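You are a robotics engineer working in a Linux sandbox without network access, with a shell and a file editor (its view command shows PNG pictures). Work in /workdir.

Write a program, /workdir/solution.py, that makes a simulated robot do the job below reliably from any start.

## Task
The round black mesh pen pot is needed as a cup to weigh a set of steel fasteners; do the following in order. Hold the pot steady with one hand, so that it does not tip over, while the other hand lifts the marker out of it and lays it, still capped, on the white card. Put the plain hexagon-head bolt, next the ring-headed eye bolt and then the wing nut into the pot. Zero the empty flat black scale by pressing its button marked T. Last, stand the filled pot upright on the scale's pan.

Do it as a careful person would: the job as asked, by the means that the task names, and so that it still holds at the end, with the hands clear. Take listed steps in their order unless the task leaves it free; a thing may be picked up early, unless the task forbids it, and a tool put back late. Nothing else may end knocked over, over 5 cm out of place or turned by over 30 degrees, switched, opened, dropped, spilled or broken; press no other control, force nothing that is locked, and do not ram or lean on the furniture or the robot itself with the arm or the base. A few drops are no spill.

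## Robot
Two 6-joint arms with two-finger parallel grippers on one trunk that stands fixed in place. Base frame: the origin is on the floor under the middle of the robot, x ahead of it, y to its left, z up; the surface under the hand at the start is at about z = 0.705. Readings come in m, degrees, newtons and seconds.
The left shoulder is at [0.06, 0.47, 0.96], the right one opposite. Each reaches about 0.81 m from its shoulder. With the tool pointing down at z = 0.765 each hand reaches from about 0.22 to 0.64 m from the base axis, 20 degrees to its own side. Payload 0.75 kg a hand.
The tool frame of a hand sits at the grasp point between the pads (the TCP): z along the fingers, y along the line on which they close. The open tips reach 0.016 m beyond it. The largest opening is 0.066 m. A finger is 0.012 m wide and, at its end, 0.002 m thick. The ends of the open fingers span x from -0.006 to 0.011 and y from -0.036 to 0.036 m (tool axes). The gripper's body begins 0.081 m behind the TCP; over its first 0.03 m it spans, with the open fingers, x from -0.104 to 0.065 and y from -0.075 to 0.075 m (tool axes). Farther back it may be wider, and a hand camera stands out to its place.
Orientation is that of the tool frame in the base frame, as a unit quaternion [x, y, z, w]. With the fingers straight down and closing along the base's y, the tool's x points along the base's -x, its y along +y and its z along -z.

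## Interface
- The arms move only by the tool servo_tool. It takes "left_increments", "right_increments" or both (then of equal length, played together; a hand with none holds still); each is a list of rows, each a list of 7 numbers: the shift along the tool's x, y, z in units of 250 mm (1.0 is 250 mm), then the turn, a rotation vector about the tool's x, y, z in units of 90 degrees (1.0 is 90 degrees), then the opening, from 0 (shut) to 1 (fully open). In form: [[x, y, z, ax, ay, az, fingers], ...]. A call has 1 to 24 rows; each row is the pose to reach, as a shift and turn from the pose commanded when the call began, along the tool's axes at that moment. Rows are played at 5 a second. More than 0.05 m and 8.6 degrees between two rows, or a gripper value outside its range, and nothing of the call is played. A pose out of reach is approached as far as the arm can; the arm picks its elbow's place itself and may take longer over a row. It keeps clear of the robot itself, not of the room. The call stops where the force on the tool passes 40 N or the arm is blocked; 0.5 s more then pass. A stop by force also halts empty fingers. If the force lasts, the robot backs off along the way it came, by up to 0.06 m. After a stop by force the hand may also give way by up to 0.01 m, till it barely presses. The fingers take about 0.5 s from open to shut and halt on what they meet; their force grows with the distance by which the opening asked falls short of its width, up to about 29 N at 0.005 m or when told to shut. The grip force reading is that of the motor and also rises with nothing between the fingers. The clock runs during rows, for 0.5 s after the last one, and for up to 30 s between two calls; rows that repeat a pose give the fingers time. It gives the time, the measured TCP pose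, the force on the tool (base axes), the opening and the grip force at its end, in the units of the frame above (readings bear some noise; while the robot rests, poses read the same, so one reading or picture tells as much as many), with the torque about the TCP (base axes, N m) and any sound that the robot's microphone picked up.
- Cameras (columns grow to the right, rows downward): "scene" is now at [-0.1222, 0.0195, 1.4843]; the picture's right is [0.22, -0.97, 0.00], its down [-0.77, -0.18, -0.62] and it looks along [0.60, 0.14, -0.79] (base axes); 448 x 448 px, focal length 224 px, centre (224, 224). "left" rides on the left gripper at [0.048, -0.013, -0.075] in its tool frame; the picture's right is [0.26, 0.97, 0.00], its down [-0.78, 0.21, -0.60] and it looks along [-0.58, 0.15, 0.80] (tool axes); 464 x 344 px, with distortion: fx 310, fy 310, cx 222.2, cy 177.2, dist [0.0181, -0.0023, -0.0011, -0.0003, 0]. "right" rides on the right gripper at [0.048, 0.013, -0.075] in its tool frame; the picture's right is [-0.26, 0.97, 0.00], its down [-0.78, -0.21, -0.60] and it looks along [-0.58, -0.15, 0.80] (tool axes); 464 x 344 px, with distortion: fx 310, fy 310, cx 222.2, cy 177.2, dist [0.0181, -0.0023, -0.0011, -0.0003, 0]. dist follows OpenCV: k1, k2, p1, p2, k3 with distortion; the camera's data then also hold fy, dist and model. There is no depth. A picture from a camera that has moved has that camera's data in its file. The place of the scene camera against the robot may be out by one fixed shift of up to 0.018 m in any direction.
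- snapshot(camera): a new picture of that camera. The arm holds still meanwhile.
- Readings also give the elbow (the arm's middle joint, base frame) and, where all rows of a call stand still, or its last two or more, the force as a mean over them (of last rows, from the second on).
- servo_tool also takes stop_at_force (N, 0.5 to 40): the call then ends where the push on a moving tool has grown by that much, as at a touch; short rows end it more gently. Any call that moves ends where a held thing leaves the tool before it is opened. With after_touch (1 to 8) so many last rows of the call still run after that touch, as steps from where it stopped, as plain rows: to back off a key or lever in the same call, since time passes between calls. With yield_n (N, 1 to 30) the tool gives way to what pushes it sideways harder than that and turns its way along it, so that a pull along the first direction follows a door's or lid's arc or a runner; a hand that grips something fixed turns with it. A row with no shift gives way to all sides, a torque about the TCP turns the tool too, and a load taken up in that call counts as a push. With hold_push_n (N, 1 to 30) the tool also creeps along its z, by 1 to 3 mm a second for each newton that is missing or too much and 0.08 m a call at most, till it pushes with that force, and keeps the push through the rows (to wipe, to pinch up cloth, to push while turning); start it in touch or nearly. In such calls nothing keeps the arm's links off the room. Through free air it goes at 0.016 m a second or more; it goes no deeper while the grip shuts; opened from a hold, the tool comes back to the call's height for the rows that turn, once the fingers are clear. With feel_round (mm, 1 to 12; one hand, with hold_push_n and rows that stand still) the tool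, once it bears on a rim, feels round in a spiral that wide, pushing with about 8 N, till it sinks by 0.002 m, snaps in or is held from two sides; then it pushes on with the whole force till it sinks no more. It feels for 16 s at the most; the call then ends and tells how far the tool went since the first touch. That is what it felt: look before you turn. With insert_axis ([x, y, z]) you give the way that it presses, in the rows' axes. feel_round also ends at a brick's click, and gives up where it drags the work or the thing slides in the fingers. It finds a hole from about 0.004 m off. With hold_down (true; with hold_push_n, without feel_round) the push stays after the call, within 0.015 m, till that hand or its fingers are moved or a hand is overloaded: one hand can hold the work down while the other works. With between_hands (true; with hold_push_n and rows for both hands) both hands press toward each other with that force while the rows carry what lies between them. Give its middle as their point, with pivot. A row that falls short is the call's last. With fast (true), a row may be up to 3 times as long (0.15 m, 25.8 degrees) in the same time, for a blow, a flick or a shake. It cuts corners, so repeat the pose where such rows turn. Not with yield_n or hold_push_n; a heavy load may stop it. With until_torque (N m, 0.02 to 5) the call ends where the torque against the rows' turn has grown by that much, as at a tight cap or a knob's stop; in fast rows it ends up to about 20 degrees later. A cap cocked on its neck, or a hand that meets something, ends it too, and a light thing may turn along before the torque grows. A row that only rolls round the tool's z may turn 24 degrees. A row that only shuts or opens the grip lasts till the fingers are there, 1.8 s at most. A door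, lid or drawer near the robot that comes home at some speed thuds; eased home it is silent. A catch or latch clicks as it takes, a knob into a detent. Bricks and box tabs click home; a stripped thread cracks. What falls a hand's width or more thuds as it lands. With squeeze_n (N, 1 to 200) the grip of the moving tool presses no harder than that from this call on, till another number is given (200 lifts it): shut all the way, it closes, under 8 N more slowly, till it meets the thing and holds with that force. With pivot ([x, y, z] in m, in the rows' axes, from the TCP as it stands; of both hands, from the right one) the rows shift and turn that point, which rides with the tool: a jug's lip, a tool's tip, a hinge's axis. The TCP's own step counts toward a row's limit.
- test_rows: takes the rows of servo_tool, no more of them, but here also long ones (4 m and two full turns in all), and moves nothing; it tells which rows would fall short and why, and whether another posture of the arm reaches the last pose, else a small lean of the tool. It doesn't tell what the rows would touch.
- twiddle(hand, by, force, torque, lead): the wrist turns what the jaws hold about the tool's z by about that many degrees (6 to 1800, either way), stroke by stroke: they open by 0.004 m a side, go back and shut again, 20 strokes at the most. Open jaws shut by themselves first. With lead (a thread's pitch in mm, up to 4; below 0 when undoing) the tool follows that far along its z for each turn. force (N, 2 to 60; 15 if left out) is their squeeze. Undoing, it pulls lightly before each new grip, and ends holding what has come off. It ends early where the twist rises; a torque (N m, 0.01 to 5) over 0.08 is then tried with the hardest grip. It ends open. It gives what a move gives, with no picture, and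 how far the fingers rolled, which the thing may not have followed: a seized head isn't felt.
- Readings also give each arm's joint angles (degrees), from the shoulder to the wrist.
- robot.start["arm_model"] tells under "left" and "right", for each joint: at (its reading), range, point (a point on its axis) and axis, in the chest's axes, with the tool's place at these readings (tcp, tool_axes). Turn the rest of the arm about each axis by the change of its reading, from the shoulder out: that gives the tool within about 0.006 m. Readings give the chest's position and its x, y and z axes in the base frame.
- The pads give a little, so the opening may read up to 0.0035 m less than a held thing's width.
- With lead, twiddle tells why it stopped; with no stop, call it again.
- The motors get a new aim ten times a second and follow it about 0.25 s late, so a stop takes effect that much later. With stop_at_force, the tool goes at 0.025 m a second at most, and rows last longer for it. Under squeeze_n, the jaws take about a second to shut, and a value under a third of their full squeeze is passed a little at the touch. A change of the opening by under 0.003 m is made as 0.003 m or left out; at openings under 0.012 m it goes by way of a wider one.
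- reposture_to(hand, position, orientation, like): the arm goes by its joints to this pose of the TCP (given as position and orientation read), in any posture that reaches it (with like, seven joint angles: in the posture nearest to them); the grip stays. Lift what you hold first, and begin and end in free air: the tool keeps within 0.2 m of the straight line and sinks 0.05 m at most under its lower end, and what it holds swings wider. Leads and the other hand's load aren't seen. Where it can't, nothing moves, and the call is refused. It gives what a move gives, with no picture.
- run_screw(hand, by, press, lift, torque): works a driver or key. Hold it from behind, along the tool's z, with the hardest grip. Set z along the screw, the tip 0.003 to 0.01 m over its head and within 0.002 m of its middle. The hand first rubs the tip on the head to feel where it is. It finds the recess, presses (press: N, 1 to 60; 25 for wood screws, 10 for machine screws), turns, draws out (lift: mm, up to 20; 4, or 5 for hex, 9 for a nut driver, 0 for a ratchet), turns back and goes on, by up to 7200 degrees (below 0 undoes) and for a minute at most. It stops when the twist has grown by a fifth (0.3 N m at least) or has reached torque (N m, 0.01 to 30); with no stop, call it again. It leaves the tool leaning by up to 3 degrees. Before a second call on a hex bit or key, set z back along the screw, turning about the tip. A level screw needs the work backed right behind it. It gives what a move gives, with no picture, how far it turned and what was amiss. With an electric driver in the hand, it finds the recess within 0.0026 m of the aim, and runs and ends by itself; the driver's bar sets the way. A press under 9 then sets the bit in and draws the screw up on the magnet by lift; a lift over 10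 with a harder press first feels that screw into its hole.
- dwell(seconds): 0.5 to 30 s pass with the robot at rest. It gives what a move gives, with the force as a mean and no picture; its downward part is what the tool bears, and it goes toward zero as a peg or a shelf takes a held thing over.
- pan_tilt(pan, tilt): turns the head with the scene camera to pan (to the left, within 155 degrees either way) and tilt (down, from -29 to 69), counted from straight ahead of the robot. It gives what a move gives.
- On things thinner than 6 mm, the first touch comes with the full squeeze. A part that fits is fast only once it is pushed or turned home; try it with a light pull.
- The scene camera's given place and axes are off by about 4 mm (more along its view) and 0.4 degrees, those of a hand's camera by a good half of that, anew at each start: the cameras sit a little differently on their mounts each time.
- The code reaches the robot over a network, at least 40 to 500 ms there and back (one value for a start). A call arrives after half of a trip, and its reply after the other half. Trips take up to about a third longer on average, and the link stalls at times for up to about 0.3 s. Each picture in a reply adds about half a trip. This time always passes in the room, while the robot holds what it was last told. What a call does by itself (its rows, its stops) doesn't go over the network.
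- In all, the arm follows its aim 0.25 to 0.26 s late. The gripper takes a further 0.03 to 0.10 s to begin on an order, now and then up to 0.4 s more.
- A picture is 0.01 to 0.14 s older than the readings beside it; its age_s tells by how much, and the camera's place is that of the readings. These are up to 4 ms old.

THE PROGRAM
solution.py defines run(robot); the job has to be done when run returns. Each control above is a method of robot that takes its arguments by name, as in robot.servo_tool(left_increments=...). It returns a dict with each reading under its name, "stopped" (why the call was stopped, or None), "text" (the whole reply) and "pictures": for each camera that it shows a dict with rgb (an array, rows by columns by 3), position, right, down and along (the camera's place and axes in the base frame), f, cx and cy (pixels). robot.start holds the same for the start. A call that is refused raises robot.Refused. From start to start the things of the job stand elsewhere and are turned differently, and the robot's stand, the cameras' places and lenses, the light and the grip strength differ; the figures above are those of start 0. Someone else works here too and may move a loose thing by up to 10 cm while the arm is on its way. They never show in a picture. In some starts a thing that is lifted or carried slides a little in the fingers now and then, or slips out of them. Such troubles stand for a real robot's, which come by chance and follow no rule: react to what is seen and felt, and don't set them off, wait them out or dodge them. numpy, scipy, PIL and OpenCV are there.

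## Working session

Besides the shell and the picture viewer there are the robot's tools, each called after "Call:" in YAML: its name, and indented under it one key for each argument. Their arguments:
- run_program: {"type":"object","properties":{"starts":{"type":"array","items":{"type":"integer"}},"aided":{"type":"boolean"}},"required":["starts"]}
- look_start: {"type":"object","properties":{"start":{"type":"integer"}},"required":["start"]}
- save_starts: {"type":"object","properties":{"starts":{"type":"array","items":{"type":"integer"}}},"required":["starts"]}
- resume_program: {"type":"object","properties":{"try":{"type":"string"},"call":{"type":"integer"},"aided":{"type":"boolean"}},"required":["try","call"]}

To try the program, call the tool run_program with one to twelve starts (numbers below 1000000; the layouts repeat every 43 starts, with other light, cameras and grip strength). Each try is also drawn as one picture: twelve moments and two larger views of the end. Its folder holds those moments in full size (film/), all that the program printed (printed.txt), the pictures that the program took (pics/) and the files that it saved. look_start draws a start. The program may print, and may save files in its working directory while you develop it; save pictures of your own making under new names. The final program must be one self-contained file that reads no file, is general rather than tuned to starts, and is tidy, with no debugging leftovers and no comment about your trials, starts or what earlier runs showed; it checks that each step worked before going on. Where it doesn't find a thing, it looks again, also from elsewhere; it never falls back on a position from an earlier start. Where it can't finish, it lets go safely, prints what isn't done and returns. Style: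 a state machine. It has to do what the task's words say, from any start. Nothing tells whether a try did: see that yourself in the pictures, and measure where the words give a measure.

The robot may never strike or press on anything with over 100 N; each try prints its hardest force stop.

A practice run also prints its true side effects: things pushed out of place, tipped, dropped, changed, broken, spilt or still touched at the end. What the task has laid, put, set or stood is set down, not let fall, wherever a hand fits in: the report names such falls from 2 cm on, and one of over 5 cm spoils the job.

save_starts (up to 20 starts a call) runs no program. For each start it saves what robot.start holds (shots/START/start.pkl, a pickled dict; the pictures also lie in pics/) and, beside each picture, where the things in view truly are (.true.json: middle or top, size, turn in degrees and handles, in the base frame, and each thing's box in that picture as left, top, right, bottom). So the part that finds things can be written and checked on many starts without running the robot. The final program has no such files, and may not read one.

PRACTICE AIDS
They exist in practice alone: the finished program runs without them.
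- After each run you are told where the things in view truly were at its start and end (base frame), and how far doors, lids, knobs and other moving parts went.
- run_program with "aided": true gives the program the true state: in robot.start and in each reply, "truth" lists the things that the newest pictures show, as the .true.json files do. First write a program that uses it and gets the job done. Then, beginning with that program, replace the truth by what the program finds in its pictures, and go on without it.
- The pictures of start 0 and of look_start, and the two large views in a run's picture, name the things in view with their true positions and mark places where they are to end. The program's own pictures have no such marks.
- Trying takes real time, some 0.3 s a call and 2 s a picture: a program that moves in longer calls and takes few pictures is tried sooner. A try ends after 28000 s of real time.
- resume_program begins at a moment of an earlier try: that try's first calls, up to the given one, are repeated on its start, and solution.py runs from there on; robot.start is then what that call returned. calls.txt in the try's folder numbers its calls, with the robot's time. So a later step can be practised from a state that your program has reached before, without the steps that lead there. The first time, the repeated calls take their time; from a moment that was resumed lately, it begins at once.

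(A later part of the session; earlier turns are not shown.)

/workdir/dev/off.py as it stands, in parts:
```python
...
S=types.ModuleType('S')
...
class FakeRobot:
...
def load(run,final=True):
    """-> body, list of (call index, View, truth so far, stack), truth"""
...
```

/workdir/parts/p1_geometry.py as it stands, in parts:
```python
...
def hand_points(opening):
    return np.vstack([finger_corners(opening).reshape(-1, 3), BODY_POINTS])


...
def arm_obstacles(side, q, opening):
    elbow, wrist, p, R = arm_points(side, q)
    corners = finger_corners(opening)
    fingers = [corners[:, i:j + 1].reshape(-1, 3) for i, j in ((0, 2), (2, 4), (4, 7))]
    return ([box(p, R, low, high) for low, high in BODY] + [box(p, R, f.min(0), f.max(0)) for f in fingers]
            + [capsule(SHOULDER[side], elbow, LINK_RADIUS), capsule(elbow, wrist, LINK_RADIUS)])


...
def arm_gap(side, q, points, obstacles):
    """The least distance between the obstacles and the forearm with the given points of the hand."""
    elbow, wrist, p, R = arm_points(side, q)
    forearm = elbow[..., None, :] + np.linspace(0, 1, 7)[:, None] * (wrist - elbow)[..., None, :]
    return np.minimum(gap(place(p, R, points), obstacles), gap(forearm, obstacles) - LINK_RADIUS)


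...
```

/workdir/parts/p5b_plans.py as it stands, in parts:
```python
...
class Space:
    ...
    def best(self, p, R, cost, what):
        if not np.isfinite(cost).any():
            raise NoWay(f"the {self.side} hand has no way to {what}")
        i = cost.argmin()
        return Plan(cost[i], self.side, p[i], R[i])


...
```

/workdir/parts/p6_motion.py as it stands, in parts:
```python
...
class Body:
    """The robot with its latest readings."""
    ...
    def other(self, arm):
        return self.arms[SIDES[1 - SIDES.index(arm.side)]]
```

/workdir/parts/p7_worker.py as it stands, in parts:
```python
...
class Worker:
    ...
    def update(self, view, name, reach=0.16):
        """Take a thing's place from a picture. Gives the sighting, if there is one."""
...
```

```bash
cd /workdir/dev; cat lg.py; cat t15.py; python3 t15.py 013_start54 bolt true; python3 t15.py 013_start5 bolt true;  python3 t15.py 013_start6 pot true
```

```text
"""summary of a run's log: python3 lg.py run [from to]"""
import pickle,sys,itertools,numpy as np
L=pickle.load(open(f'/workdir/runs/{sys.argv[1]}/log.pkl','rb'))
np.set_printoptions(precision=4,suppress=True,linewidth=200)
if len(sys.argv)<3:
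    for k,g in itertools.groupby(list(enumerate(L))[1:],lambda x:x[1][3]['stack'][-1]):
        g=list(g);print(k,g[0][0],'-',g[-1][0],'pics',[i for i,l in g if l[0]=='snapshot'],[(i,l[2]['stopped'][:50]) for i,l in g if l[2].get('stopped')] or '',[(i,x) for i,l in g for x in l[2]['text'].splitlines() if x.startswith('heard')] or '')
else:
    for i in range(int(sys.argv[2]),int(sys.argv[3])+1):
        n,k,r,x=L[i];s='left' if 'left_increments' in k else 'right'
        if n=='servo_tool':print(i,'/'.join(x['stack'][2:5]),s[0],len(k[s+'_increments']),np.array(r[s+'_position']),'F',r[s+'_ft_force'],'w',r[s+'_width'],r['stopped'] or '')
        else:print(i,n,k,'/'.join(x['stack'][2:4]))
from off import *
run=sys.argv[1]
L=pickle.load(open(f'/workdir/runs/{run}/log.pkl','rb'));T={};last={}
for i,(n,k,r,x) in enumerate(L):
    for t in r.get('truth',[]):
        if 'centre' not in t:continue
        if t['name'] in T and np.abs(np.subtract(t['centre'],T[t['name']]['centre'])).max()>.002 and 'true' in sys.argv:print('   ',i,'TRUE moved',t['name'],t['centre'],t.get('yaw'))
        T[t['name']]=t
    if not x:continue
    for name,(p,yaw,sc) in x['things'].items():
        if name in last and np.allclose(last[name],p):continue
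        last[name]=p
        t=T.get(NAMES.get(name,name))
        if t and (len(sys.argv)<3 or name in sys.argv[2:]):print(i,name,'est',p[:2],'%.0f'%(yaw/S.DEG),'sc %.2f'%sc,'true',t['centre'],t['yaw'],'err',(p[:2]-t['centre'][:2])*1e3)
print(list(T))
43 bolt est [ 0.572 -0.198] 68 sc 0.84 true [0.577, -0.198, 0.714] 66.0 err [-5.  0.]
    50 TRUE moved pen pot [0.493, 0.073, 0.756] -48.0
    50 TRUE moved marker [0.489, 0.075, 0.768] 122.0
    50 TRUE moved marker cap [0.467, 0.066, 0.814] 122.0
    64 TRUE moved marker cap [0.468, 0.064, 0.814] 120.0
    66 TRUE moved marker [0.459, 0.061, 0.883] 121.0
    66 TRUE moved marker cap [0.441, 0.048, 0.93] 121.0
    67 TRUE moved marker [0.386, -0.025, 0.806] -61.0
    67 TRUE moved marker cap [0.342, -0.051, 0.809] -61.0
    68 TRUE moved marker [0.386, -0.024, 0.804] -61.0
    68 TRUE moved marker cap [0.341, -0.051, 0.807] -61.0
    69 TRUE moved marker [0.385, -0.023, 0.767] -61.0
    69 TRUE moved marker cap [0.341, -0.05, 0.771] -61.0
    71 TRUE moved marker [0.383, -0.026, 0.728] -61.0
    71 TRUE moved marker cap [0.339, -0.053, 0.732] -61.0
    72 TRUE moved marker [0.383, -0.024, 0.724] -61.0
    72 TRUE moved marker cap [0.339, -0.051, 0.729] -61.0
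    73 TRUE moved marker [0.385, -0.025, 0.722] -62.0
    73 TRUE moved marker cap [0.34, -0.052, 0.726] -61.0
    74 TRUE moved marker [0.384, -0.024, 0.72] -61.0
    74 TRUE moved marker cap [0.34, -0.051, 0.723] -61.0
    79 TRUE moved marker [0.385, -0.025, 0.719] -60.0
    80 TRUE moved marker [0.385, -0.025, 0.716] -59.0
    80 TRUE moved marker cap [0.34, -0.051, 0.717] -59.0
    86 TRUE moved pen pot [0.49, 0.072, 0.754] -49.0
95 bolt est [ 0.575 -0.203] 66 sc 0.88 true [0.577, -0.198, 0.714] 66.0 err [-2. -5.]
    96 TRUE moved bolt [0.536, -0.228, 0.714] 68.0
103 bolt est [ 0.534 -0.233] 68 sc 0.90 true [0.536, -0.228, 0.714] 68.0 err [-2. -5.]
    114 TRUE moved bolt [0.536, -0.23, 0.783] 76.0
    115 TRUE moved bolt [0.494, 0.074, 0.887] 50.0
    116 TRUE moved bolt [0.495, 0.077, 0.857] 50.0
    117 TRUE moved bolt [0.494, 0.076, 0.854] 50.0
    120 TRUE moved bolt [0.492, 0.076, 0.84] 50.0
    121 TRUE moved bolt [0.491, 0.075, 0.792] 50.0
    122 TRUE moved bolt [0.494, 0.076, 0.795] 50.0
    124 TRUE moved pen pot [0.496, 0.082, 0.754] -49.0
    124 TRUE moved bolt [0.491, 0.085, 0.717] 41.0
    145 TRUE moved eye bolt [0.544, -0.014, 0.709] 35.0
    146 TRUE moved eye bolt [0.541, -0.017, 0.777] 35.0
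    147 TRUE moved eye bolt [0.5, 0.088, 0.898] -85.0
    148 TRUE moved eye bolt [0.499, 0.09, 0.867] -87.0
    149 TRUE moved eye bolt [0.498, 0.09, 0.863] -87.0
    151 TRUE moved eye bolt [0.498, 0.091, 0.854] -86.0
    152 TRUE moved eye bolt [0.495, 0.091, 0.847] -88.0
    153 TRUE moved eye bolt [0.497, 0.09, 0.846] -87.0
    155 TRUE moved eye bolt [0.499, 0.09, 0.808] -87.0
    157 TRUE moved eye bolt [0.499, 0.085, 0.737] -73.0
    163 TRUE moved battery pack [0.991, 0.282, 0.752] -45.0
    164 TRUE moved battery pack [0.87, 0.084, 0.789] -45.0
    164 TRUE moved battery pack [0.991, 0.282, 0.752] -45.0
    165 TRUE moved battery pack [0.87, 0.084, 0.789] -45.0
    165 TRUE moved battery pack [0.991, 0.282, 0.752] -45.0
    166 TRUE moved battery pack [0.87, 0.084, 0.789] -45.0
    166 TRUE moved battery pack [0.991, 0.282, 0.752] -45.0
    167 TRUE moved battery pack [0.87, 0.084, 0.789] -45.0
    167 TRUE moved battery pack [0.991, 0.282, 0.752] -45.0
    168 TRUE moved battery pack [0.87, 0.084, 0.789] -45.0
    168 TRUE moved battery pack [0.991, 0.282, 0.752] -45.0
    169 TRUE moved battery pack [0.87, 0.084, 0.789] -45.0
    169 TRUE moved battery pack [0.991, 0.282, 0.752] -45.0
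    170 TRUE moved battery pack [0.87, 0.084, 0.789] -45.0
    170 TRUE moved battery pack [0.991, 0.282, 0.752] -45.0
    171 TRUE moved battery pack [0.87, 0.084, 0.789] -45.0
    171 TRUE moved battery pack [0.991, 0.282, 0.752] -45.0
    172 TRUE moved battery pack [0.87, 0.084, 0.789] -45.0
    172 TRUE moved battery pack [0.991, 0.282, 0.752] -45.0
    173 TRUE moved battery pack [0.87, 0.084, 0.789] -45.0
    173 TRUE moved battery pack [0.991, 0.282, 0.752] -45.0
    174 TRUE moved battery pack [0.87, 0.084, 0.789] -45.0
    174 TRUE moved battery pack [0.991, 0.282, 0.752] -45.0
    175 TRUE moved battery pack [0.87, 0.084, 0.789] -45.0
    175 TRUE moved battery pack [0.991, 0.282, 0.752] -45.0
    176 TRUE moved battery pack [0.87, 0.084, 0.789] -45.0
    176 TRUE moved battery pack [0.991, 0.282, 0.752] -45.0
    177 TRUE moved wing nut [0.601, 0.254, 0.789] 25.0
    177 TRUE moved battery pack [0.87, 0.084, 0.789] -45.0
    177 TRUE moved battery pack [0.991, 0.282, 0.752] -45.0
    178 TRUE moved wing nut [0.497, 0.08, 0.872] 99.0
    178 TRUE moved battery pack [0.87, 0.084, 0.789] -45.0
    179 TRUE moved wing nut [0.499, 0.077, 0.84] 99.0
    182 TRUE moved wing nut [0.494, 0.081, 0.822] 100.0
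    185 TRUE moved wing nut [0.494, 0.082, 0.822] 100.0
    186 TRUE moved wing nut [0.498, 0.079, 0.789] 99.0
    187 TRUE moved wing nut [0.496, 0.081, 0.783] 99.0
    189 TRUE moved wing nut [0.492, 0.055, 0.72] -18.0
    202 TRUE moved parts scale tare button [0.289, 0.113, 0.722] None
    203 TRUE moved parts scale tare button [0.289, 0.113, 0.724] None
    217 TRUE moved pen pot [0.497, 0.085, 0.754] -46.0
    217 TRUE moved bolt [0.492, 0.088, 0.717] 44.0
    217 TRUE moved wing nut [0.494, 0.057, 0.72] -17.0
    219 TRUE moved pen pot [0.492, 0.09, 0.78] -45.0
    219 TRUE moved bolt [0.486, 0.094, 0.744] 44.0
    219 TRUE moved eye bolt [0.494, 0.093, 0.764] -70.0
    219 TRUE moved wing nut [0.488, 0.063, 0.746] -17.0
    220 TRUE moved pen pot [0.497, 0.086, 0.797] -45.0
    220 TRUE moved bolt [0.492, 0.089, 0.76] 44.0
    220 TRUE moved eye bolt [0.5, 0.088, 0.78] -69.0
    220 TRUE moved wing nut [0.494, 0.058, 0.763] -16.0
    221 TRUE moved pen pot [0.333, 0.219, 0.814] -46.0
    221 TRUE moved bolt [0.329, 0.221, 0.777] 44.0
    221 TRUE moved eye bolt [0.337, 0.221, 0.797] -69.0
    221 TRUE moved wing nut [0.331, 0.19, 0.781] -16.0
    222 TRUE moved pen pot [0.328, 0.222, 0.806] -46.0
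    222 TRUE moved bolt [0.324, 0.225, 0.769] 44.0
    222 TRUE moved eye bolt [0.332, 0.224, 0.789] -70.0
    222 TRUE moved wing nut [0.326, 0.194, 0.773] -16.0
    223 TRUE moved pen pot [0.325, 0.225, 0.803] -46.0
    223 TRUE moved bolt [0.32, 0.228, 0.766] 44.0
    223 TRUE moved eye bolt [0.328, 0.227, 0.786] -70.0
    223 TRUE moved wing nut [0.322, 0.197, 0.769] -17.0
    225 TRUE moved pen pot [0.328, 0.223, 0.791] -46.0
    225 TRUE moved bolt [0.323, 0.225, 0.754] 44.0
    225 TRUE moved eye bolt [0.331, 0.225, 0.774] -70.0
    225 TRUE moved wing nut [0.325, 0.194, 0.757] -17.0
    226 TRUE moved pen pot [0.327, 0.224, 0.787] -46.0
    226 TRUE moved bolt [0.322, 0.226, 0.75] 44.0
    226 TRUE moved eye bolt [0.33, 0.226, 0.77] -70.0
    226 TRUE moved wing nut [0.324, 0.196, 0.754] -17.0
    227 TRUE moved pen pot [0.326, 0.224, 0.784] -46.0
    227 TRUE moved bolt [0.321, 0.227, 0.747] 44.0
    227 TRUE moved eye bolt [0.329, 0.226, 0.767] -70.0
    227 TRUE moved wing nut [0.323, 0.196, 0.751] -17.0
    228 TRUE moved pen pot [0.324, 0.226, 0.78] -46.0
    228 TRUE moved bolt [0.32, 0.228, 0.743] 44.0
    228 TRUE moved eye bolt [0.328, 0.228, 0.763] -70.0
    228 TRUE moved wing nut [0.321, 0.197, 0.746] -17.0
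    229 TRUE moved pen pot [0.325, 0.225, 0.776] -46.0
    229 TRUE moved bolt [0.32, 0.228, 0.739] 44.0
    229 TRUE moved eye bolt [0.328, 0.228, 0.759] -70.0
    229 TRUE moved wing nut [0.322, 0.197, 0.742] -17.0
    230 TRUE moved pen pot [0.328, 0.223, 0.774] -46.0
    230 TRUE moved bolt [0.323, 0.226, 0.738] 44.0
    230 TRUE moved eye bolt [0.331, 0.225, 0.758] -70.0
    230 TRUE moved wing nut [0.325, 0.195, 0.741] -17.0
    231 TRUE moved bolt [0.324, 0.225, 0.736] 44.0
    231 TRUE moved eye bolt [0.332, 0.224, 0.756] -70.0
    233 TRUE moved pen pot [0.325, 0.226, 0.773] -45.0
    233 TRUE moved bolt [0.32, 0.229, 0.736] 44.0
    233 TRUE moved eye bolt [0.328, 0.228, 0.756] -70.0
    233 TRUE moved wing nut [0.322, 0.198, 0.739] -16.0
['pen pot', 'marker', 'test card', 'bolt', 'eye bolt', 'wing nut', 'marker cap', 'parts scale', 'laptop space key', 'laptop', 'laptop enter key', 'laptop lid', 'parts scale tare button', 'scanner power key', 'scanner scan key', 'battery latch', 'battery pack', 'computer mouse', 'red scanner panel', 'laptop power key', 'battery charger']
    51 TRUE moved pen pot [0.454, -0.049, 0.754] -91.0
    51 TRUE moved marker [0.451, -0.049, 0.765] 176.0
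    51 TRUE moved marker cap [0.425, -0.049, 0.81] 176.0
    66 TRUE moved marker [0.415, -0.048, 0.885] 175.0
    66 TRUE moved marker cap [0.39, -0.048, 0.93] 175.0
    67 TRUE moved marker [0.277, 0.022, 0.872] -10.0
    67 TRUE moved marker cap [0.284, 0.073, 0.869] -10.0
    68 TRUE moved marker [0.259, 0.008, 0.804] -16.0
    68 TRUE moved marker cap [0.272, 0.058, 0.803] -16.0
    69 TRUE moved marker [0.257, 0.008, 0.767] -16.0
    69 TRUE moved marker cap [0.27, 0.058, 0.767] -16.0
    70 TRUE moved marker [0.256, 0.009, 0.764] -17.0
    70 TRUE moved marker cap [0.269, 0.059, 0.764] -17.0
    72 TRUE moved marker [0.254, 0.012, 0.727] -16.0
    72 TRUE moved marker cap [0.267, 0.062, 0.727] -16.0
    73 TRUE moved marker [0.255, 0.009, 0.727] -16.0
    73 TRUE moved marker cap [0.268, 0.059, 0.727] -16.0
    74 TRUE moved marker [0.255, 0.01, 0.725] -16.0
    74 TRUE moved marker cap [0.268, 0.06, 0.725] -16.0
    75 TRUE moved marker [0.256, 0.009, 0.721] -16.0
    75 TRUE moved marker cap [0.269, 0.059, 0.722] -16.0
    76 TRUE moved marker [0.259, 0.006, 0.721] -16.0
    76 TRUE moved marker cap [0.272, 0.056, 0.721] -16.0
    77 TRUE moved marker [0.259, 0.007, 0.719] -16.0
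    77 TRUE moved marker cap [0.272, 0.057, 0.719] -16.0
    82 TRUE moved marker [0.257, 0.011, 0.716] -15.0
    82 TRUE moved test card [0.259, 0.018, 0.706] -90.0
    82 TRUE moved marker cap [0.269, 0.061, 0.716] -15.0
    96 TRUE moved bolt [0.288, -0.221, 0.714] 111.0
96 bolt est [ 0.269 -0.291] 190 sc 0.87 true [0.288, -0.221, 0.714] 111.0 err [-19. -70.]
106 bolt est [ 0.286 -0.223] 112 sc 0.86 true [0.288, -0.221, 0.714] 111.0 err [-2. -2.]
    115 TRUE moved bolt [0.284, -0.221, 0.714] 92.0
    116 TRUE moved bolt [0.284, -0.221, 0.791] 92.0
    117 TRUE moved bolt [0.452, -0.047, 0.884] 105.0
    118 TRUE moved bolt [0.457, -0.045, 0.856] 105.0
    119 TRUE moved bolt [0.454, -0.046, 0.853] 104.0
    121 TRUE moved bolt [0.453, -0.047, 0.839] 104.0
    122 TRUE moved bolt [0.452, -0.046, 0.783] 104.0
    124 TRUE moved pen pot [0.452, -0.042, 0.754] -91.0
    124 TRUE moved bolt [0.456, -0.044, 0.718] 102.0
    141 TRUE moved eye bolt [0.428, -0.148, 0.709] 17.0
    143 TRUE moved eye bolt [0.423, -0.136, 0.71] -11.0
    144 TRUE moved eye bolt [0.42, -0.138, 0.78] -12.0
    145 TRUE moved eye bolt [0.452, -0.043, 0.868] -12.0
    146 TRUE moved eye bolt [0.452, -0.041, 0.858] -15.0
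    149 TRUE moved eye bolt [0.45, -0.041, 0.843] -15.0
    150 TRUE moved eye bolt [0.45, -0.041, 0.769] -14.0
    152 TRUE moved eye bolt [0.46, -0.042, 0.744] -9.0
    156 TRUE moved battery pack [0.95, -0.252, 0.752] -90.0
    157 TRUE moved battery pack [0.725, -0.306, 0.789] -90.0
    157 TRUE moved battery pack [0.95, -0.252, 0.752] -90.0
    158 TRUE moved battery pack [0.725, -0.306, 0.789] -90.0
    158 TRUE moved battery pack [0.95, -0.252, 0.752] -90.0
    159 TRUE moved battery pack [0.725, -0.306, 0.789] -90.0
    159 TRUE moved battery pack [0.95, -0.252, 0.752] -90.0
    160 TRUE moved battery pack [0.725, -0.306, 0.789] -90.0
    160 TRUE moved battery pack [0.95, -0.252, 0.752] -90.0
    161 TRUE moved battery pack [0.725, -0.306, 0.789] -90.0
    161 TRUE moved battery pack [0.95, -0.252, 0.752] -90.0
    162 TRUE moved battery pack [0.725, -0.306, 0.789] -90.0
    162 TRUE moved battery pack [0.95, -0.252, 0.752] -90.0
    163 TRUE moved battery pack [0.725, -0.306, 0.789] -90.0
    163 TRUE moved battery pack [0.95, -0.252, 0.752] -90.0
    164 TRUE moved battery pack [0.725, -0.306, 0.789] -90.0
    164 TRUE moved battery pack [0.95, -0.252, 0.752] -90.0
    165 TRUE moved battery pack [0.725, -0.306, 0.789] -90.0
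    165 TRUE moved battery pack [0.95, -0.252, 0.752] -90.0
    166 TRUE moved battery pack [0.725, -0.306, 0.789] -90.0
    166 TRUE moved battery pack [0.95, -0.252, 0.752] -90.0
    167 TRUE moved wing nut [0.622, -0.106, 0.715] -37.0
    167 TRUE moved battery pack [0.725, -0.306, 0.789] -90.0
    167 TRUE moved battery pack [0.95, -0.252, 0.752] -90.0
    168 TRUE moved battery pack [0.725, -0.306, 0.789] -90.0
    168 TRUE moved battery pack [0.95, -0.252, 0.752] -90.0
    169 TRUE moved battery pack [0.725, -0.306, 0.789] -90.0
    169 TRUE moved battery pack [0.95, -0.252, 0.752] -90.0
    170 TRUE moved battery pack [0.725, -0.306, 0.789] -90.0
    170 TRUE moved battery pack [0.95, -0.252, 0.752] -90.0
    171 TRUE moved wing nut [0.631, -0.105, 0.716] -10.0
    171 TRUE moved battery pack [0.725, -0.306, 0.789] -90.0
    171 TRUE moved battery pack [0.95, -0.252, 0.752] -90.0
    172 TRUE moved wing nut [0.624, -0.11, 0.779] -11.0
    172 TRUE moved battery pack [0.725, -0.306, 0.789] -90.0
    172 TRUE moved battery pack [0.95, -0.252, 0.752] -90.0
    173 TRUE moved wing nut [0.454, -0.043, 0.862] 40.0
    173 TRUE moved battery pack [0.725, -0.306, 0.789] -90.0
    174 TRUE moved wing nut [0.454, -0.04, 0.833] 40.0
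    175 TRUE moved wing nut [0.452, -0.042, 0.827] 40.0
    177 TRUE moved wing nut [0.453, -0.041, 0.819] 40.0
    178 TRUE moved wing nut [0.452, -0.042, 0.815] 40.0
    179 TRUE moved wing nut [0.452, -0.042, 0.763] 40.0
    181 TRUE moved wing nut [0.424, -0.039, 0.719] 87.0
    211 TRUE moved parts scale tare button [0.334, 0.125, 0.722] None
    212 TRUE moved parts scale tare button [0.334, 0.125, 0.724] None
    223 TRUE moved pen pot [0.448, -0.044, 0.754] -91.0
    223 TRUE moved bolt [0.453, -0.045, 0.718] 102.0
    223 TRUE moved eye bolt [0.455, -0.042, 0.743] -6.0
    223 TRUE moved wing nut [0.42, -0.04, 0.719] 84.0
    225 TRUE moved pen pot [0.442, -0.044, 0.776] -90.0
    225 TRUE moved bolt [0.443, -0.05, 0.74] 104.0
    225 TRUE moved eye bolt [0.447, -0.044, 0.763] 3.0
    225 TRUE moved wing nut [0.41, -0.045, 0.744] 84.0
    226 TRUE moved pen pot [0.445, -0.047, 0.79] -90.0
    226 TRUE moved bolt [0.446, -0.053, 0.754] 104.0
    226 TRUE moved eye bolt [0.45, -0.047, 0.778] 4.0
    226 TRUE moved wing nut [0.413, -0.049, 0.758] 84.0
    227 TRUE moved pen pot [0.439, 0.168, 0.809] -90.0
    227 TRUE moved bolt [0.441, 0.16, 0.774] 104.0
    227 TRUE moved eye bolt [0.445, 0.168, 0.797] 6.0
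    227 TRUE moved wing nut [0.408, 0.165, 0.776] 84.0
    228 TRUE moved pen pot [0.436, 0.172, 0.802] -90.0
    228 TRUE moved bolt [0.438, 0.165, 0.766] 104.0
    228 TRUE moved eye bolt [0.442, 0.172, 0.789] 6.0
    228 TRUE moved wing nut [0.405, 0.169, 0.769] 84.0
    230 TRUE moved pen pot [0.435, 0.173, 0.785] -90.0
    230 TRUE moved bolt [0.436, 0.166, 0.749] 104.0
    230 TRUE moved eye bolt [0.441, 0.173, 0.772] 5.0
    230 TRUE moved wing nut [0.403, 0.171, 0.752] 84.0
    231 TRUE moved pen pot [0.434, 0.173, 0.78] -91.0
    231 TRUE moved bolt [0.435, 0.166, 0.744] 104.0
    231 TRUE moved eye bolt [0.439, 0.173, 0.768] 4.0
    231 TRUE moved wing nut [0.402, 0.171, 0.748] 84.0
    232 TRUE moved pen pot [0.438, 0.171, 0.779] -90.0
    232 TRUE moved bolt [0.44, 0.164, 0.743] 104.0
    232 TRUE moved eye bolt [0.444, 0.171, 0.767] 5.0
    232 TRUE moved wing nut [0.407, 0.169, 0.746] 84.0
    233 TRUE moved wing nut [0.408, 0.171, 0.744] 82.0
    234 TRUE moved wing nut [0.409, 0.171, 0.742] 81.0
    235 TRUE moved pen pot [0.438, 0.175, 0.775] -93.0
    235 TRUE moved bolt [0.444, 0.172, 0.739] 101.0
    235 TRUE moved eye bolt [0.445, 0.176, 0.763] -3.0
    235 TRUE moved wing nut [0.411, 0.177, 0.739] 81.0
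    238 TRUE moved pen pot [0.439, 0.173, 0.772] -92.0
    238 TRUE moved bolt [0.444, 0.173, 0.736] 102.0
    238 TRUE moved eye bolt [0.445, 0.175, 0.76] -9.0
['pen pot', 'marker', 'test card', 'bolt', 'eye bolt', 'wing nut', 'parts scale tare button', 'marker cap', 'scanner power key', 'parts scale', 'scanner scan key', 'red scanner panel', 'laptop space key', 'laptop', 'battery latch', 'battery pack', 'laptop lid', 'laptop power key', 'laptop enter key', 'battery charger']
41 pot est [ 0.452 -0.051] 0 sc 1.00 true [0.45, -0.05, 0.754] -90.0 err [ 1.942 -1.161]
    47 TRUE moved pen pot [0.452, -0.058, 0.755] -80.0
    47 TRUE moved marker [0.442, -0.057, 0.768] -145.0
    47 TRUE moved marker cap [0.422, -0.062, 0.815] -145.0
    59 TRUE moved marker cap [0.425, -0.065, 0.817] -156.0
    61 TRUE moved marker [0.415, -0.065, 0.893] -156.0
    61 TRUE moved marker cap [0.395, -0.07, 0.94] -156.0
    62 TRUE moved marker [0.288, -0.007, 0.964] -5.0
    62 TRUE moved marker cap [0.288, -0.056, 0.946] -5.0
    63 TRUE moved marker [0.243, -0.026, 0.805] 60.0
    63 TRUE moved marker cap [0.286, -0.054, 0.806] 60.0
    64 TRUE moved marker [0.243, -0.027, 0.767] 60.0
    64 TRUE moved marker cap [0.286, -0.055, 0.768] 60.0
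    66 TRUE moved marker [0.24, -0.029, 0.729] 60.0
    66 TRUE moved marker cap [0.283, -0.057, 0.73] 59.0
    67 TRUE moved marker [0.242, -0.028, 0.73] 60.0
    67 TRUE moved marker cap [0.286, -0.056, 0.73] 60.0
    68 TRUE moved marker [0.244, -0.026, 0.728] 60.0
    68 TRUE moved marker cap [0.287, -0.054, 0.729] 60.0
    69 TRUE moved marker [0.245, -0.029, 0.725] 60.0
    69 TRUE moved marker cap [0.289, -0.056, 0.726] 60.0
    70 TRUE moved marker [0.243, -0.028, 0.721] 60.0
    70 TRUE moved marker cap [0.287, -0.056, 0.722] 60.0
    71 TRUE moved test card [0.244, -0.03, 0.708] 149.0
    72 TRUE moved marker cap [0.288, -0.053, 0.721] 60.0
    75 TRUE moved marker [0.242, -0.028, 0.716] 59.0
    75 TRUE moved marker cap [0.286, -0.055, 0.716] 59.0
    82 TRUE moved pen pot [0.448, -0.058, 0.754] -76.0
87 pot est [ 0.449 -0.059] 0 sc 0.55 true [0.448, -0.057, 0.754] -75.0 err [ 1.33  -1.763]
    98 TRUE moved bolt [0.282, -0.147, 0.714] -54.0
    99 TRUE moved bolt [0.286, -0.146, 0.793] -54.0
    100 TRUE moved bolt [0.419, -0.086, 0.907] 141.0
    101 TRUE moved bolt [0.451, -0.055, 0.884] 82.0
    102 TRUE moved bolt [0.454, -0.052, 0.856] 82.0
    103 TRUE moved bolt [0.453, -0.054, 0.853] 81.0
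    105 TRUE moved bolt [0.452, -0.055, 0.84] 82.0
    106 TRUE moved bolt [0.45, -0.054, 0.772] 81.0
    108 TRUE moved pen pot [0.449, -0.05, 0.754] -75.0
    108 TRUE moved bolt [0.46, -0.045, 0.715] 93.0
    109 TRUE moved pen pot [0.445, -0.053, 0.754] -74.0
    109 TRUE moved bolt [0.456, -0.048, 0.715] 93.0
    112 TRUE moved battery pack [0.95, -0.252, 0.752] -90.0
112 pot est [ 0.446 -0.055] 0 sc 0.55 true [0.445, -0.053, 0.754] -74.0 err [ 0.81  -1.759]
    113 TRUE moved battery pack [0.725, -0.306, 0.789] -90.0
    113 TRUE moved battery pack [0.95, -0.252, 0.752] -90.0
    114 TRUE moved battery pack [0.725, -0.306, 0.789] -90.0
    114 TRUE moved battery pack [0.95, -0.252, 0.752] -90.0
    115 TRUE moved battery pack [0.725, -0.306, 0.789] -90.0
    115 TRUE moved battery pack [0.95, -0.252, 0.752] -90.0
    116 TRUE moved battery pack [0.725, -0.306, 0.789] -90.0
    116 TRUE moved battery pack [0.95, -0.252, 0.752] -90.0
    117 TRUE moved battery pack [0.725, -0.306, 0.789] -90.0
    117 TRUE moved battery pack [0.95, -0.252, 0.752] -90.0
    118 TRUE moved battery pack [0.725, -0.306, 0.789] -90.0
    118 TRUE moved battery pack [0.95, -0.252, 0.752] -90.0
    119 TRUE moved battery pack [0.725, -0.306, 0.789] -90.0
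    119 TRUE moved battery pack [0.95, -0.252, 0.752] -90.0
    120 TRUE moved battery pack [0.725, -0.306, 0.789] -90.0
    120 TRUE moved battery pack [0.95, -0.252, 0.752] -90.0
    121 TRUE moved battery pack [0.725, -0.306, 0.789] -90.0
    121 TRUE moved battery pack [0.95, -0.252, 0.752] -90.0
    122 TRUE moved battery pack [0.725, -0.306, 0.789] -90.0
    122 TRUE moved battery pack [0.95, -0.252, 0.752] -90.0
    123 TRUE moved battery pack [0.725, -0.306, 0.789] -90.0
    123 TRUE moved battery pack [0.95, -0.252, 0.752] -90.0
    124 TRUE moved battery pack [0.725, -0.306, 0.789] -90.0
    124 TRUE moved battery pack [0.95, -0.252, 0.752] -90.0
    125 TRUE moved battery pack [0.725, -0.306, 0.789] -90.0
    125 TRUE moved battery pack [0.95, -0.252, 0.752] -90.0
    126 TRUE moved battery pack [0.725, -0.306, 0.789] -90.0
    126 TRUE moved battery pack [0.95, -0.252, 0.752] -90.0
    127 TRUE moved battery pack [0.725, -0.306, 0.789] -90.0
    127 TRUE moved battery pack [0.95, -0.252, 0.752] -90.0
    128 TRUE moved battery pack [0.725, -0.306, 0.789] -90.0
    128 TRUE moved battery pack [0.95, -0.252, 0.752] -90.0
    129 TRUE moved battery pack [0.725, -0.306, 0.789] -90.0
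    129 TRUE moved battery pack [0.95, -0.252, 0.752] -90.0
    130 TRUE moved eye bolt [0.526, -0.175, 0.781] -122.0
    130 TRUE moved battery pack [0.725, -0.306, 0.789] -90.0
    130 TRUE moved battery pack [0.95, -0.252, 0.752] -90.0
    131 TRUE moved eye bolt [0.449, -0.055, 0.877] -10.0
    131 TRUE moved battery pack [0.725, -0.306, 0.789] -90.0
    132 TRUE moved eye bolt [0.448, -0.052, 0.867] -11.0
    133 TRUE moved eye bolt [0.448, -0.053, 0.864] -11.0
    137 TRUE moved eye bolt [0.444, -0.055, 0.878] -9.0
    138 TRUE moved eye bolt [0.444, -0.055, 0.88] -10.0
    140 TRUE moved eye bolt [0.445, -0.054, 0.882] -10.0
140 pot est [ 0.448 -0.052] 0 sc 0.55 true [0.445, -0.053, 0.754] -74.0 err [3.113 1.145]
    141 TRUE moved eye bolt [0.448, -0.051, 0.889] -11.0
    142 TRUE moved eye bolt [0.451, -0.047, 0.87] -13.0
    143 TRUE moved eye bolt [0.45, -0.048, 0.863] -11.0
    146 TRUE moved eye bolt [0.451, -0.05, 0.853] -12.0
    147 TRUE moved eye bolt [0.451, -0.051, 0.85] -12.0
    148 TRUE moved eye bolt [0.449, -0.054, 0.789] -11.0
    150 TRUE moved eye bolt [0.45, -0.052, 0.789] -11.0
    152 TRUE moved eye bolt [0.457, -0.053, 0.746] -15.0
156 pot est [ 0.447 -0.054] 0 sc 0.55 true [0.446, -0.053, 0.754] -74.0 err [ 1.106 -1.203]
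    173 TRUE moved wing nut [0.514, 0.023, 0.783] 148.0
    174 TRUE moved wing nut [0.452, -0.065, 0.869] -83.0
    175 TRUE moved wing nut [0.45, -0.064, 0.837] -83.0
    177 TRUE moved wing nut [0.447, -0.063, 0.819] -83.0
    178 TRUE moved wing nut [0.448, -0.066, 0.821] -83.0
    179 TRUE moved wing nut [0.45, -0.065, 0.823] -83.0
    180 TRUE moved wing nut [0.452, -0.064, 0.791] -83.0
    182 TRUE moved eye bolt [0.447, -0.049, 0.736] -25.0
    182 TRUE moved wing nut [0.44, -0.081, 0.719] -12.0
187 pot est [ 0.447 -0.054] 0 sc 0.55 true [0.446, -0.053, 0.754] -74.0 err [ 0.594 -0.582]
    200 TRUE moved parts scale tare button [0.334, 0.125, 0.724] None
204 pot est [ 0.447 -0.054] 0 sc 0.55 true [0.446, -0.053, 0.754] -74.0 err [ 0.815 -1.272]
    213 TRUE moved bolt [0.455, -0.048, 0.715] 93.0
    213 TRUE moved wing nut [0.438, -0.082, 0.719] -13.0
    215 TRUE moved pen pot [0.44, -0.054, 0.776] -77.0
    215 TRUE moved bolt [0.447, -0.053, 0.736] 91.0
    215 TRUE moved eye bolt [0.439, -0.052, 0.758] -23.0
    215 TRUE moved wing nut [0.429, -0.085, 0.744] -15.0
    216 TRUE moved pen pot [0.443, -0.057, 0.791] -77.0
    216 TRUE moved bolt [0.451, -0.056, 0.751] 92.0
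    216 TRUE moved eye bolt [0.443, -0.056, 0.773] -22.0
    216 TRUE moved wing nut [0.434, -0.089, 0.76] -14.0
    217 TRUE moved pen pot [0.438, 0.17, 0.809] -77.0
    217 TRUE moved bolt [0.447, 0.169, 0.769] 91.0
    217 TRUE moved eye bolt [0.439, 0.171, 0.791] -22.0
    217 TRUE moved wing nut [0.43, 0.138, 0.778] -14.0
    218 TRUE moved pen pot [0.438, 0.174, 0.803] -77.0
    218 TRUE moved bolt [0.447, 0.174, 0.762] 91.0
    218 TRUE moved eye bolt [0.438, 0.175, 0.784] -22.0
    218 TRUE moved wing nut [0.429, 0.142, 0.772] -15.0
    219 TRUE moved pen pot [0.437, 0.175, 0.8] -77.0
    219 TRUE moved bolt [0.446, 0.175, 0.759] 92.0
    219 TRUE moved eye bolt [0.437, 0.176, 0.781] -22.0
    219 TRUE moved wing nut [0.428, 0.143, 0.768] -14.0
    221 TRUE moved pen pot [0.438, 0.172, 0.785] -77.0
    221 TRUE moved bolt [0.446, 0.172, 0.744] 91.0
    221 TRUE moved eye bolt [0.438, 0.173, 0.766] -22.0
    221 TRUE moved wing nut [0.428, 0.14, 0.753] -15.0
    222 TRUE moved pen pot [0.437, 0.171, 0.783] -77.0
    223 TRUE moved pen pot [0.436, 0.172, 0.78] -77.0
    223 TRUE moved bolt [0.444, 0.172, 0.74] 91.0
    223 TRUE moved eye bolt [0.436, 0.173, 0.762] -22.0
    223 TRUE moved wing nut [0.427, 0.14, 0.749] -15.0
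    224 TRUE moved pen pot [0.437, 0.174, 0.777] -77.0
    224 TRUE moved bolt [0.445, 0.174, 0.737] 91.0
    224 TRUE moved eye bolt [0.437, 0.175, 0.759] -22.0
    224 TRUE moved wing nut [0.427, 0.142, 0.746] -15.0
    225 TRUE moved bolt [0.447, 0.174, 0.736] 90.0
    225 TRUE moved eye bolt [0.439, 0.175, 0.758] -24.0
    225 TRUE moved wing nut [0.429, 0.142, 0.744] -15.0
    226 TRUE moved pen pot [0.44, 0.174, 0.775] -80.0
    226 TRUE moved bolt [0.451, 0.175, 0.736] 88.0
    226 TRUE moved eye bolt [0.441, 0.176, 0.757] -27.0
    226 TRUE moved wing nut [0.431, 0.144, 0.742] -17.0
    227 TRUE moved wing nut [0.433, 0.145, 0.74] -16.0
    229 TRUE moved bolt [0.452, 0.178, 0.735] 89.0
    229 TRUE moved wing nut [0.433, 0.146, 0.739] -16.0
    230 TRUE moved pen pot [0.44, 0.176, 0.772] -83.0
    230 TRUE moved bolt [0.451, 0.18, 0.733] 85.0
    230 TRUE moved eye bolt [0.442, 0.179, 0.754] -33.0
    230 TRUE moved wing nut [0.431, 0.148, 0.737] -19.0
233 pot est [0.439 0.179] 0 sc 1.00 true [0.44, 0.176, 0.772] -83.0 err [-0.948  2.645]
235 pot est [0.439 0.175] 0 sc 0.92 true [0.44, 0.176, 0.772] -83.0 err [-0.569 -1.263]
['pen pot', 'marker', 'test card', 'bolt', 'eye bolt', 'wing nut', 'parts scale tare button', 'marker cap', 'parts scale', 'scanner scan key', 'battery latch', 'red scanner panel', 'laptop space key', 'laptop', 'scanner power key', 'laptop lid', 'battery pack', 'laptop power key', 'battery charger', 'laptop enter key']
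```

```bash
cd /workdir/dev; python3 lg.py 013_start18 | head -12; python3 - <<'E'
from off import *
L=pickle.load(open('/workdir/runs/013_start18/log.pkl','rb'))
for i,(n,k,r,x) in enumerate(L):
    if 'out of reach' in r.get('text',''):
        print(i,x['stack'],[l for l in r['text'].splitlines() if 'reach' in l]);print(' before',L[i-1][2]['left_joint angles'],'after',r['left_joint angles'],r['left_position'],len(k['left_increments']),'right',r['right_position'],r['right_joint angles'])
E
python3 lg.py 013_start21 | head -30
```

```text
survey 1 - 40 pics [4, 6, 8, 11, 13, 17, 19, 22, 25, 28, 30, 33, 36, 38, 40]  
hold_pot 41 - 53 pics [44]  
take_marker 54 - 61 pics [55, 57]  
carefully 62 - 62 pics []  
find_marker 63 - 66 pics [64, 66]  
take_marker 67 - 72 pics [68, 70]  
carefully 73 - 73 pics []  
find_marker 74 - 77 pics [75, 77]  
take_marker 78 - 93 pics [79, 81, 86]  
lay_marker 94 - 109 pics [97]  
check_marker 110 - 111 pics [111]  
let_go_of_pot 112 - 114 pics []  
61 ['play', 'slide', 'take_marker'] ["left hand out of reach, approached as far as the arm can: row 1 (row 1: the arm would meet the robot's body; short by 0.003 m and 0.0 degrees)"]
 before [67.5, 54.6, 0.0, 102.3, -144.5, 77.9, 150.3] after [67.5, 54.6, 0.0, 102.3, -144.4, 77.9, 150.3] [0.3795, -0.0034, 0.8333] 3 right [0.484, -0.0414, 0.7999] [33.7, 54.8, 0.0, 61.2, 45.5, 58.6, 84.6]
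72 ['play', 'swing', 'route', 'go', 'take_marker'] ["left hand out of reach, approached as far as the arm can: row 1 (row 1: the arm would meet the robot's body; short by 0.007 m and 3.0 degrees)"]
 before [68.0, 53.7, 0.0, 100.0, -138.9, 75.9, 141.8] after [68.3, 54.1, 0.0, 100.3, -141.7, 76.4, 146.2] [0.3812, -0.011, 0.8412] 3 right [0.4845, -0.0418, 0.8003] [33.6, 54.7, 0.0, 61.4, 45.6, 58.4, 84.6]
survey 1 - 65 pics [4, 6, 8, 11, 13, 16, 19, 21, 24, 27, 30, 32, 35, 37, 39, 41, 44, 48, 50, 53, 56, 60, 62, 65]  
hold_pot 66 - 79 pics [69]  
take_marker 80 - 94 pics [82, 85, 89]  
lay_marker 95 - 110 pics [100]  
check_marker 111 - 112 pics [112]  
let_go_of_pot 113 - 115 pics []  
find_fastener 116 - 119 pics [117, 119]  
pick_fastener 120 - 132 pics [124]  
insert_fastener 133 - 140 pics [135, 138]  
check_fastener 141 - 142 pics [142]  
find_fastener 143 - 145 pics [145]  
pick_fastener 146 - 158 pics [150]  
insert_fastener 159 - 170 pics [163, 164, 168]  
check_fastener 171 - 173 pics [173]  
find_fastener 174 - 175 pics [175]  
pick_fastener 176 - 189 pics [178] [(189, 'stopped in row 7 (left hand): the held thing left ')] 
carefully 190 - 192 pics []  
find_fastener 193 - 230 pics [194, 196, 198, 201, 204, 206, 208, 210, 212, 215, 218, 220, 223, 226, 228, 230]  
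move_pot 231 - 255 pics [235]  
find_fastener 256 - 259 pics [257, 259]  
pick_fastener 260 - 268 pics [262]  
insert_fastener 269 - 277 pics [272, 275]  
check_fastener 278 - 280 pics [280]  
zero_scale 281 - 292 pics [283, 286]  [(291, 'heard: click')]
weigh_pot 293 - 328 pics [295, 300, 316]  
check_pot 329 - 330 pics [330]  
leave 331 - 331 pics []  
```

```bash
cd /workdir/dev; cat > t27.py <<'E'
from off import *
for run in sorted(glob.glob('/workdir/runs/01[0-9]_*')):
    L=pickle.load(open(run+'/log.pkl','rb'));b=S.Body(FakeRobot(L[0][2]));best={'deck':(9,),'arm':(9,)}
    for i,(n,k,r,x) in enumerate(L):
        b.readings.update(r)
        if n!='servo_tool':continue
        for c,v in b.cameras.items():v.errors=x['errors'][c][0]
        s='left' if 'left_increments' in k else 'right';a=b.arms[s];o=b.other(a)
        g={}
        for name,f in (('deck',lambda q,qo:[S.DECK]),('arm',lambda q,qo:S.arm_obstacles(o.side,qo,o.width))):
            g[name]=[round(1e3*S.arm_gap(s,q,S.hand_points(a.width),f(q,qo))) for q,qo in ((a.q-a.offsets,o.q-o.offsets),(a.q,o.q))]
            best[name]=min(best[name],(g[name][0]/1e3,g[name][1],i))
        if 'out of reach' in r['text']:print('   OUT',i,g,[l[-90:] for l in r['text'].splitlines() if 'reach' in l])
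    print(run[14:],best)
E
python3 t27.py; python3 pics.py 013_start18 2 1 55 57
```

```text
010_start0 {'deck': (0.025, 23, 71), 'arm': (0.011, 11, 59)}
011_start2 {'deck': (0.026, 20, 70), 'arm': (0.014, 16, 58)}
011_start27 {'deck': (0.011, 21, 91), 'arm': (0.016, 23, 62)}
011_start28 {'deck': (0.026, 26, 212), 'arm': (0.016, 20, 55)}
011_start9 {'deck': (-0.021, -15, 53), 'arm': (0.014, 21, 48)}
012_start45 {'deck': (0.032, 27, 84), 'arm': (0.009, 15, 59)}
012_start48 {'deck': (0.024, 23, 119), 'arm': (0.012, 16, 84)}
012_start49 {'deck': (0.033, 22, 73), 'arm': (0.008, 17, 60)}
012_start52 {'deck': (0.024, 29, 123), 'arm': (0.011, 17, 71)}
012_start54 {'deck': (0.02, 21, 77), 'arm': (0.027, 25, 72)}
012_start55 {'deck': (0.007, 19, 83), 'arm': (0.034, 34, 63)}
012_start58 {'deck': (0.022, 25, 149), 'arm': (0.027, 15, 88)}
012_start70 {'deck': (0.014, 21, 110), 'arm': (0.01, 14, 67)}
013_start11 {'deck': (0.032, 27, 191), 'arm': (0.029, 22, 62)}
013_start15 {'deck': (0.031, 25, 105), 'arm': (0.026, 13, 66)}
   OUT 61 {'deck': [-16, -17], 'arm': [68, 68]} [" can: row 1 (row 1: the arm would meet the robot's body; short by 0.003 m and 0.0 degrees)"]
   OUT 72 {'deck': [-14, -15], 'arm': [63, 63]} [" can: row 1 (row 1: the arm would meet the robot's body; short by 0.007 m and 3.0 degrees)"]
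013_start18 {'deck': (-0.016, -17, 60), 'arm': (0.018, 21, 89)}
013_start21 {'deck': (0.027, 27, 125), 'arm': (0.023, 28, 84)}
013_start5 {'deck': (0.02, 23, 109), 'arm': (0.018, 13, 62)}
013_start52 {'deck': (0.017, 22, 218), 'arm': (0.025, 21, 59)}
013_start54 {'deck': (0.028, 29, 74), 'arm': (0.019, 17, 63)}
013_start6 {'deck': (0.038, 27, 70), 'arm': (0.004, 24, 60)}
```

```bash
cd /workdir/dev; cat ../parts/p3_calibration.py; python3 pics.py 013_start21 4 0.7 4 6 8 11 13 16 19 21 24 27 30 32 35 37 39 41
```

```text
# ---------------------------------------------------------------------------------------------
# Calibration
# ---------------------------------------------------------------------------------------------

class FingerMarks:
    """Where a hand's camera sees the edges of its own open fingers; this ties it to the tool."""

    def __init__(self, views):
        self.view = views[0]
        lightest = cv2.GaussianBlur(np.percentile([view.shade for view in views], 80, axis=0), (0, 0), 0.8)
        slope = [cv2.Sobel(lightest, -1, *order) / 8 for order in ((1, 0), (0, 1))]
        edges = np.repeat(np.vstack([FINGER_EDGES, FINGER_EDGES * (1, -1, 1)]), 8, axis=0)
        tangents = edges[:, 1] - edges[:, 0]
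        points = edges[:, 0] + np.resize(np.linspace(0, 1, 8), len(edges))[:, None] * tangents
        errors = np.zeros(12)
        for reach in (22, 10, 4):
            _, found, pixels, across = find_edges(self.view, points, unit(tangents), unit(edges[:, 2]), reach,
                                                  self.mount(errors), slope)
            self.points, self.pixels, self.across = points[found], pixels[found], across[found]
            errors[6:9] = least_squares(lambda x: np.r_[self.misses(np.r_[np.zeros(6), x, np.zeros(3)]), x / 0.005],
                                        errors[6:9], loss="cauchy", f_scale=reach / 4, x_scale=0.001).x

    def mount(self, errors):
        return self.view.mount[0] + errors[6:9], self.view.mount[1] @ spin(errors[9:])

    def misses(self, errors):
        return dot(self.view.project(self.points, self.mount(errors)) - self.pixels, self.across)


def calibrate(cameras, sightings, finger_marks):
    """Find the errors of arms and cameras, and the things' places, that best explain all sightings.

    Sets the cameras' errors. Gives the things and the sightings that agree with them.
    """
    firsts = {}
    for sighting in sorted(sightings, key=lambda s: not s.shows_display):
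        firsts.setdefault(sighting.thing.name, sighting.thing)
    spread = np.r_[np.concatenate([camera.spread for camera in cameras.values()]), [0.1, 0.1, 1.0] * len(firsts)]

    def unpack(x):
        errors, moves = np.split(x * spread, [12 * len(cameras)])
        return (dict(zip(cameras, errors.reshape(-1, 12))),
                {name: Thing(name, first.p[:2] + move[:2], first.yaw + move[2])
                 for (name, first), move in zip(firsts.items(), moves.reshape(-1, 3))})

    def misses(sighting, errors, things):
        thing, view = things[sighting.thing.name], sighting.view
        yaw = thing.yaw + np.pi * round((sighting.thing.yaw - firsts[thing.name].yaw) / np.pi)
        points = place(thing.p, turn(2, yaw), sighting.points)
        return dot(view.project(points, view.pose(errors[view.camera.name])) - sighting.pixels, sighting.across)

    def residuals(x):
        errors, things = unpack(x)
        groups = [misses(s, errors, things) for s in sightings]
        groups += [2 * marks.misses(errors[side]) for side, marks in finger_marks.items()]
        return np.concatenate([group / (0.7 * np.sqrt(max(len(group), 6) / 6)) for group in groups] + [x])

    x = np.zeros(len(spread))
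    for softness in (4.0, 1.0, 0.5):
        x = least_squares(residuals, x, loss="cauchy", f_scale=softness, max_nfev=12, ftol=1e-4).x
        limit = 10 * softness
        sightings = [s for s in sightings if np.sqrt(np.mean(misses(s, *unpack(x)) ** 2)) < limit]
    errors, things = unpack(x)
    for name, camera in cameras.items():
        camera.errors = errors[name]
    return {s.thing.name: things[s.thing.name] for s in sightings}, sightings
```

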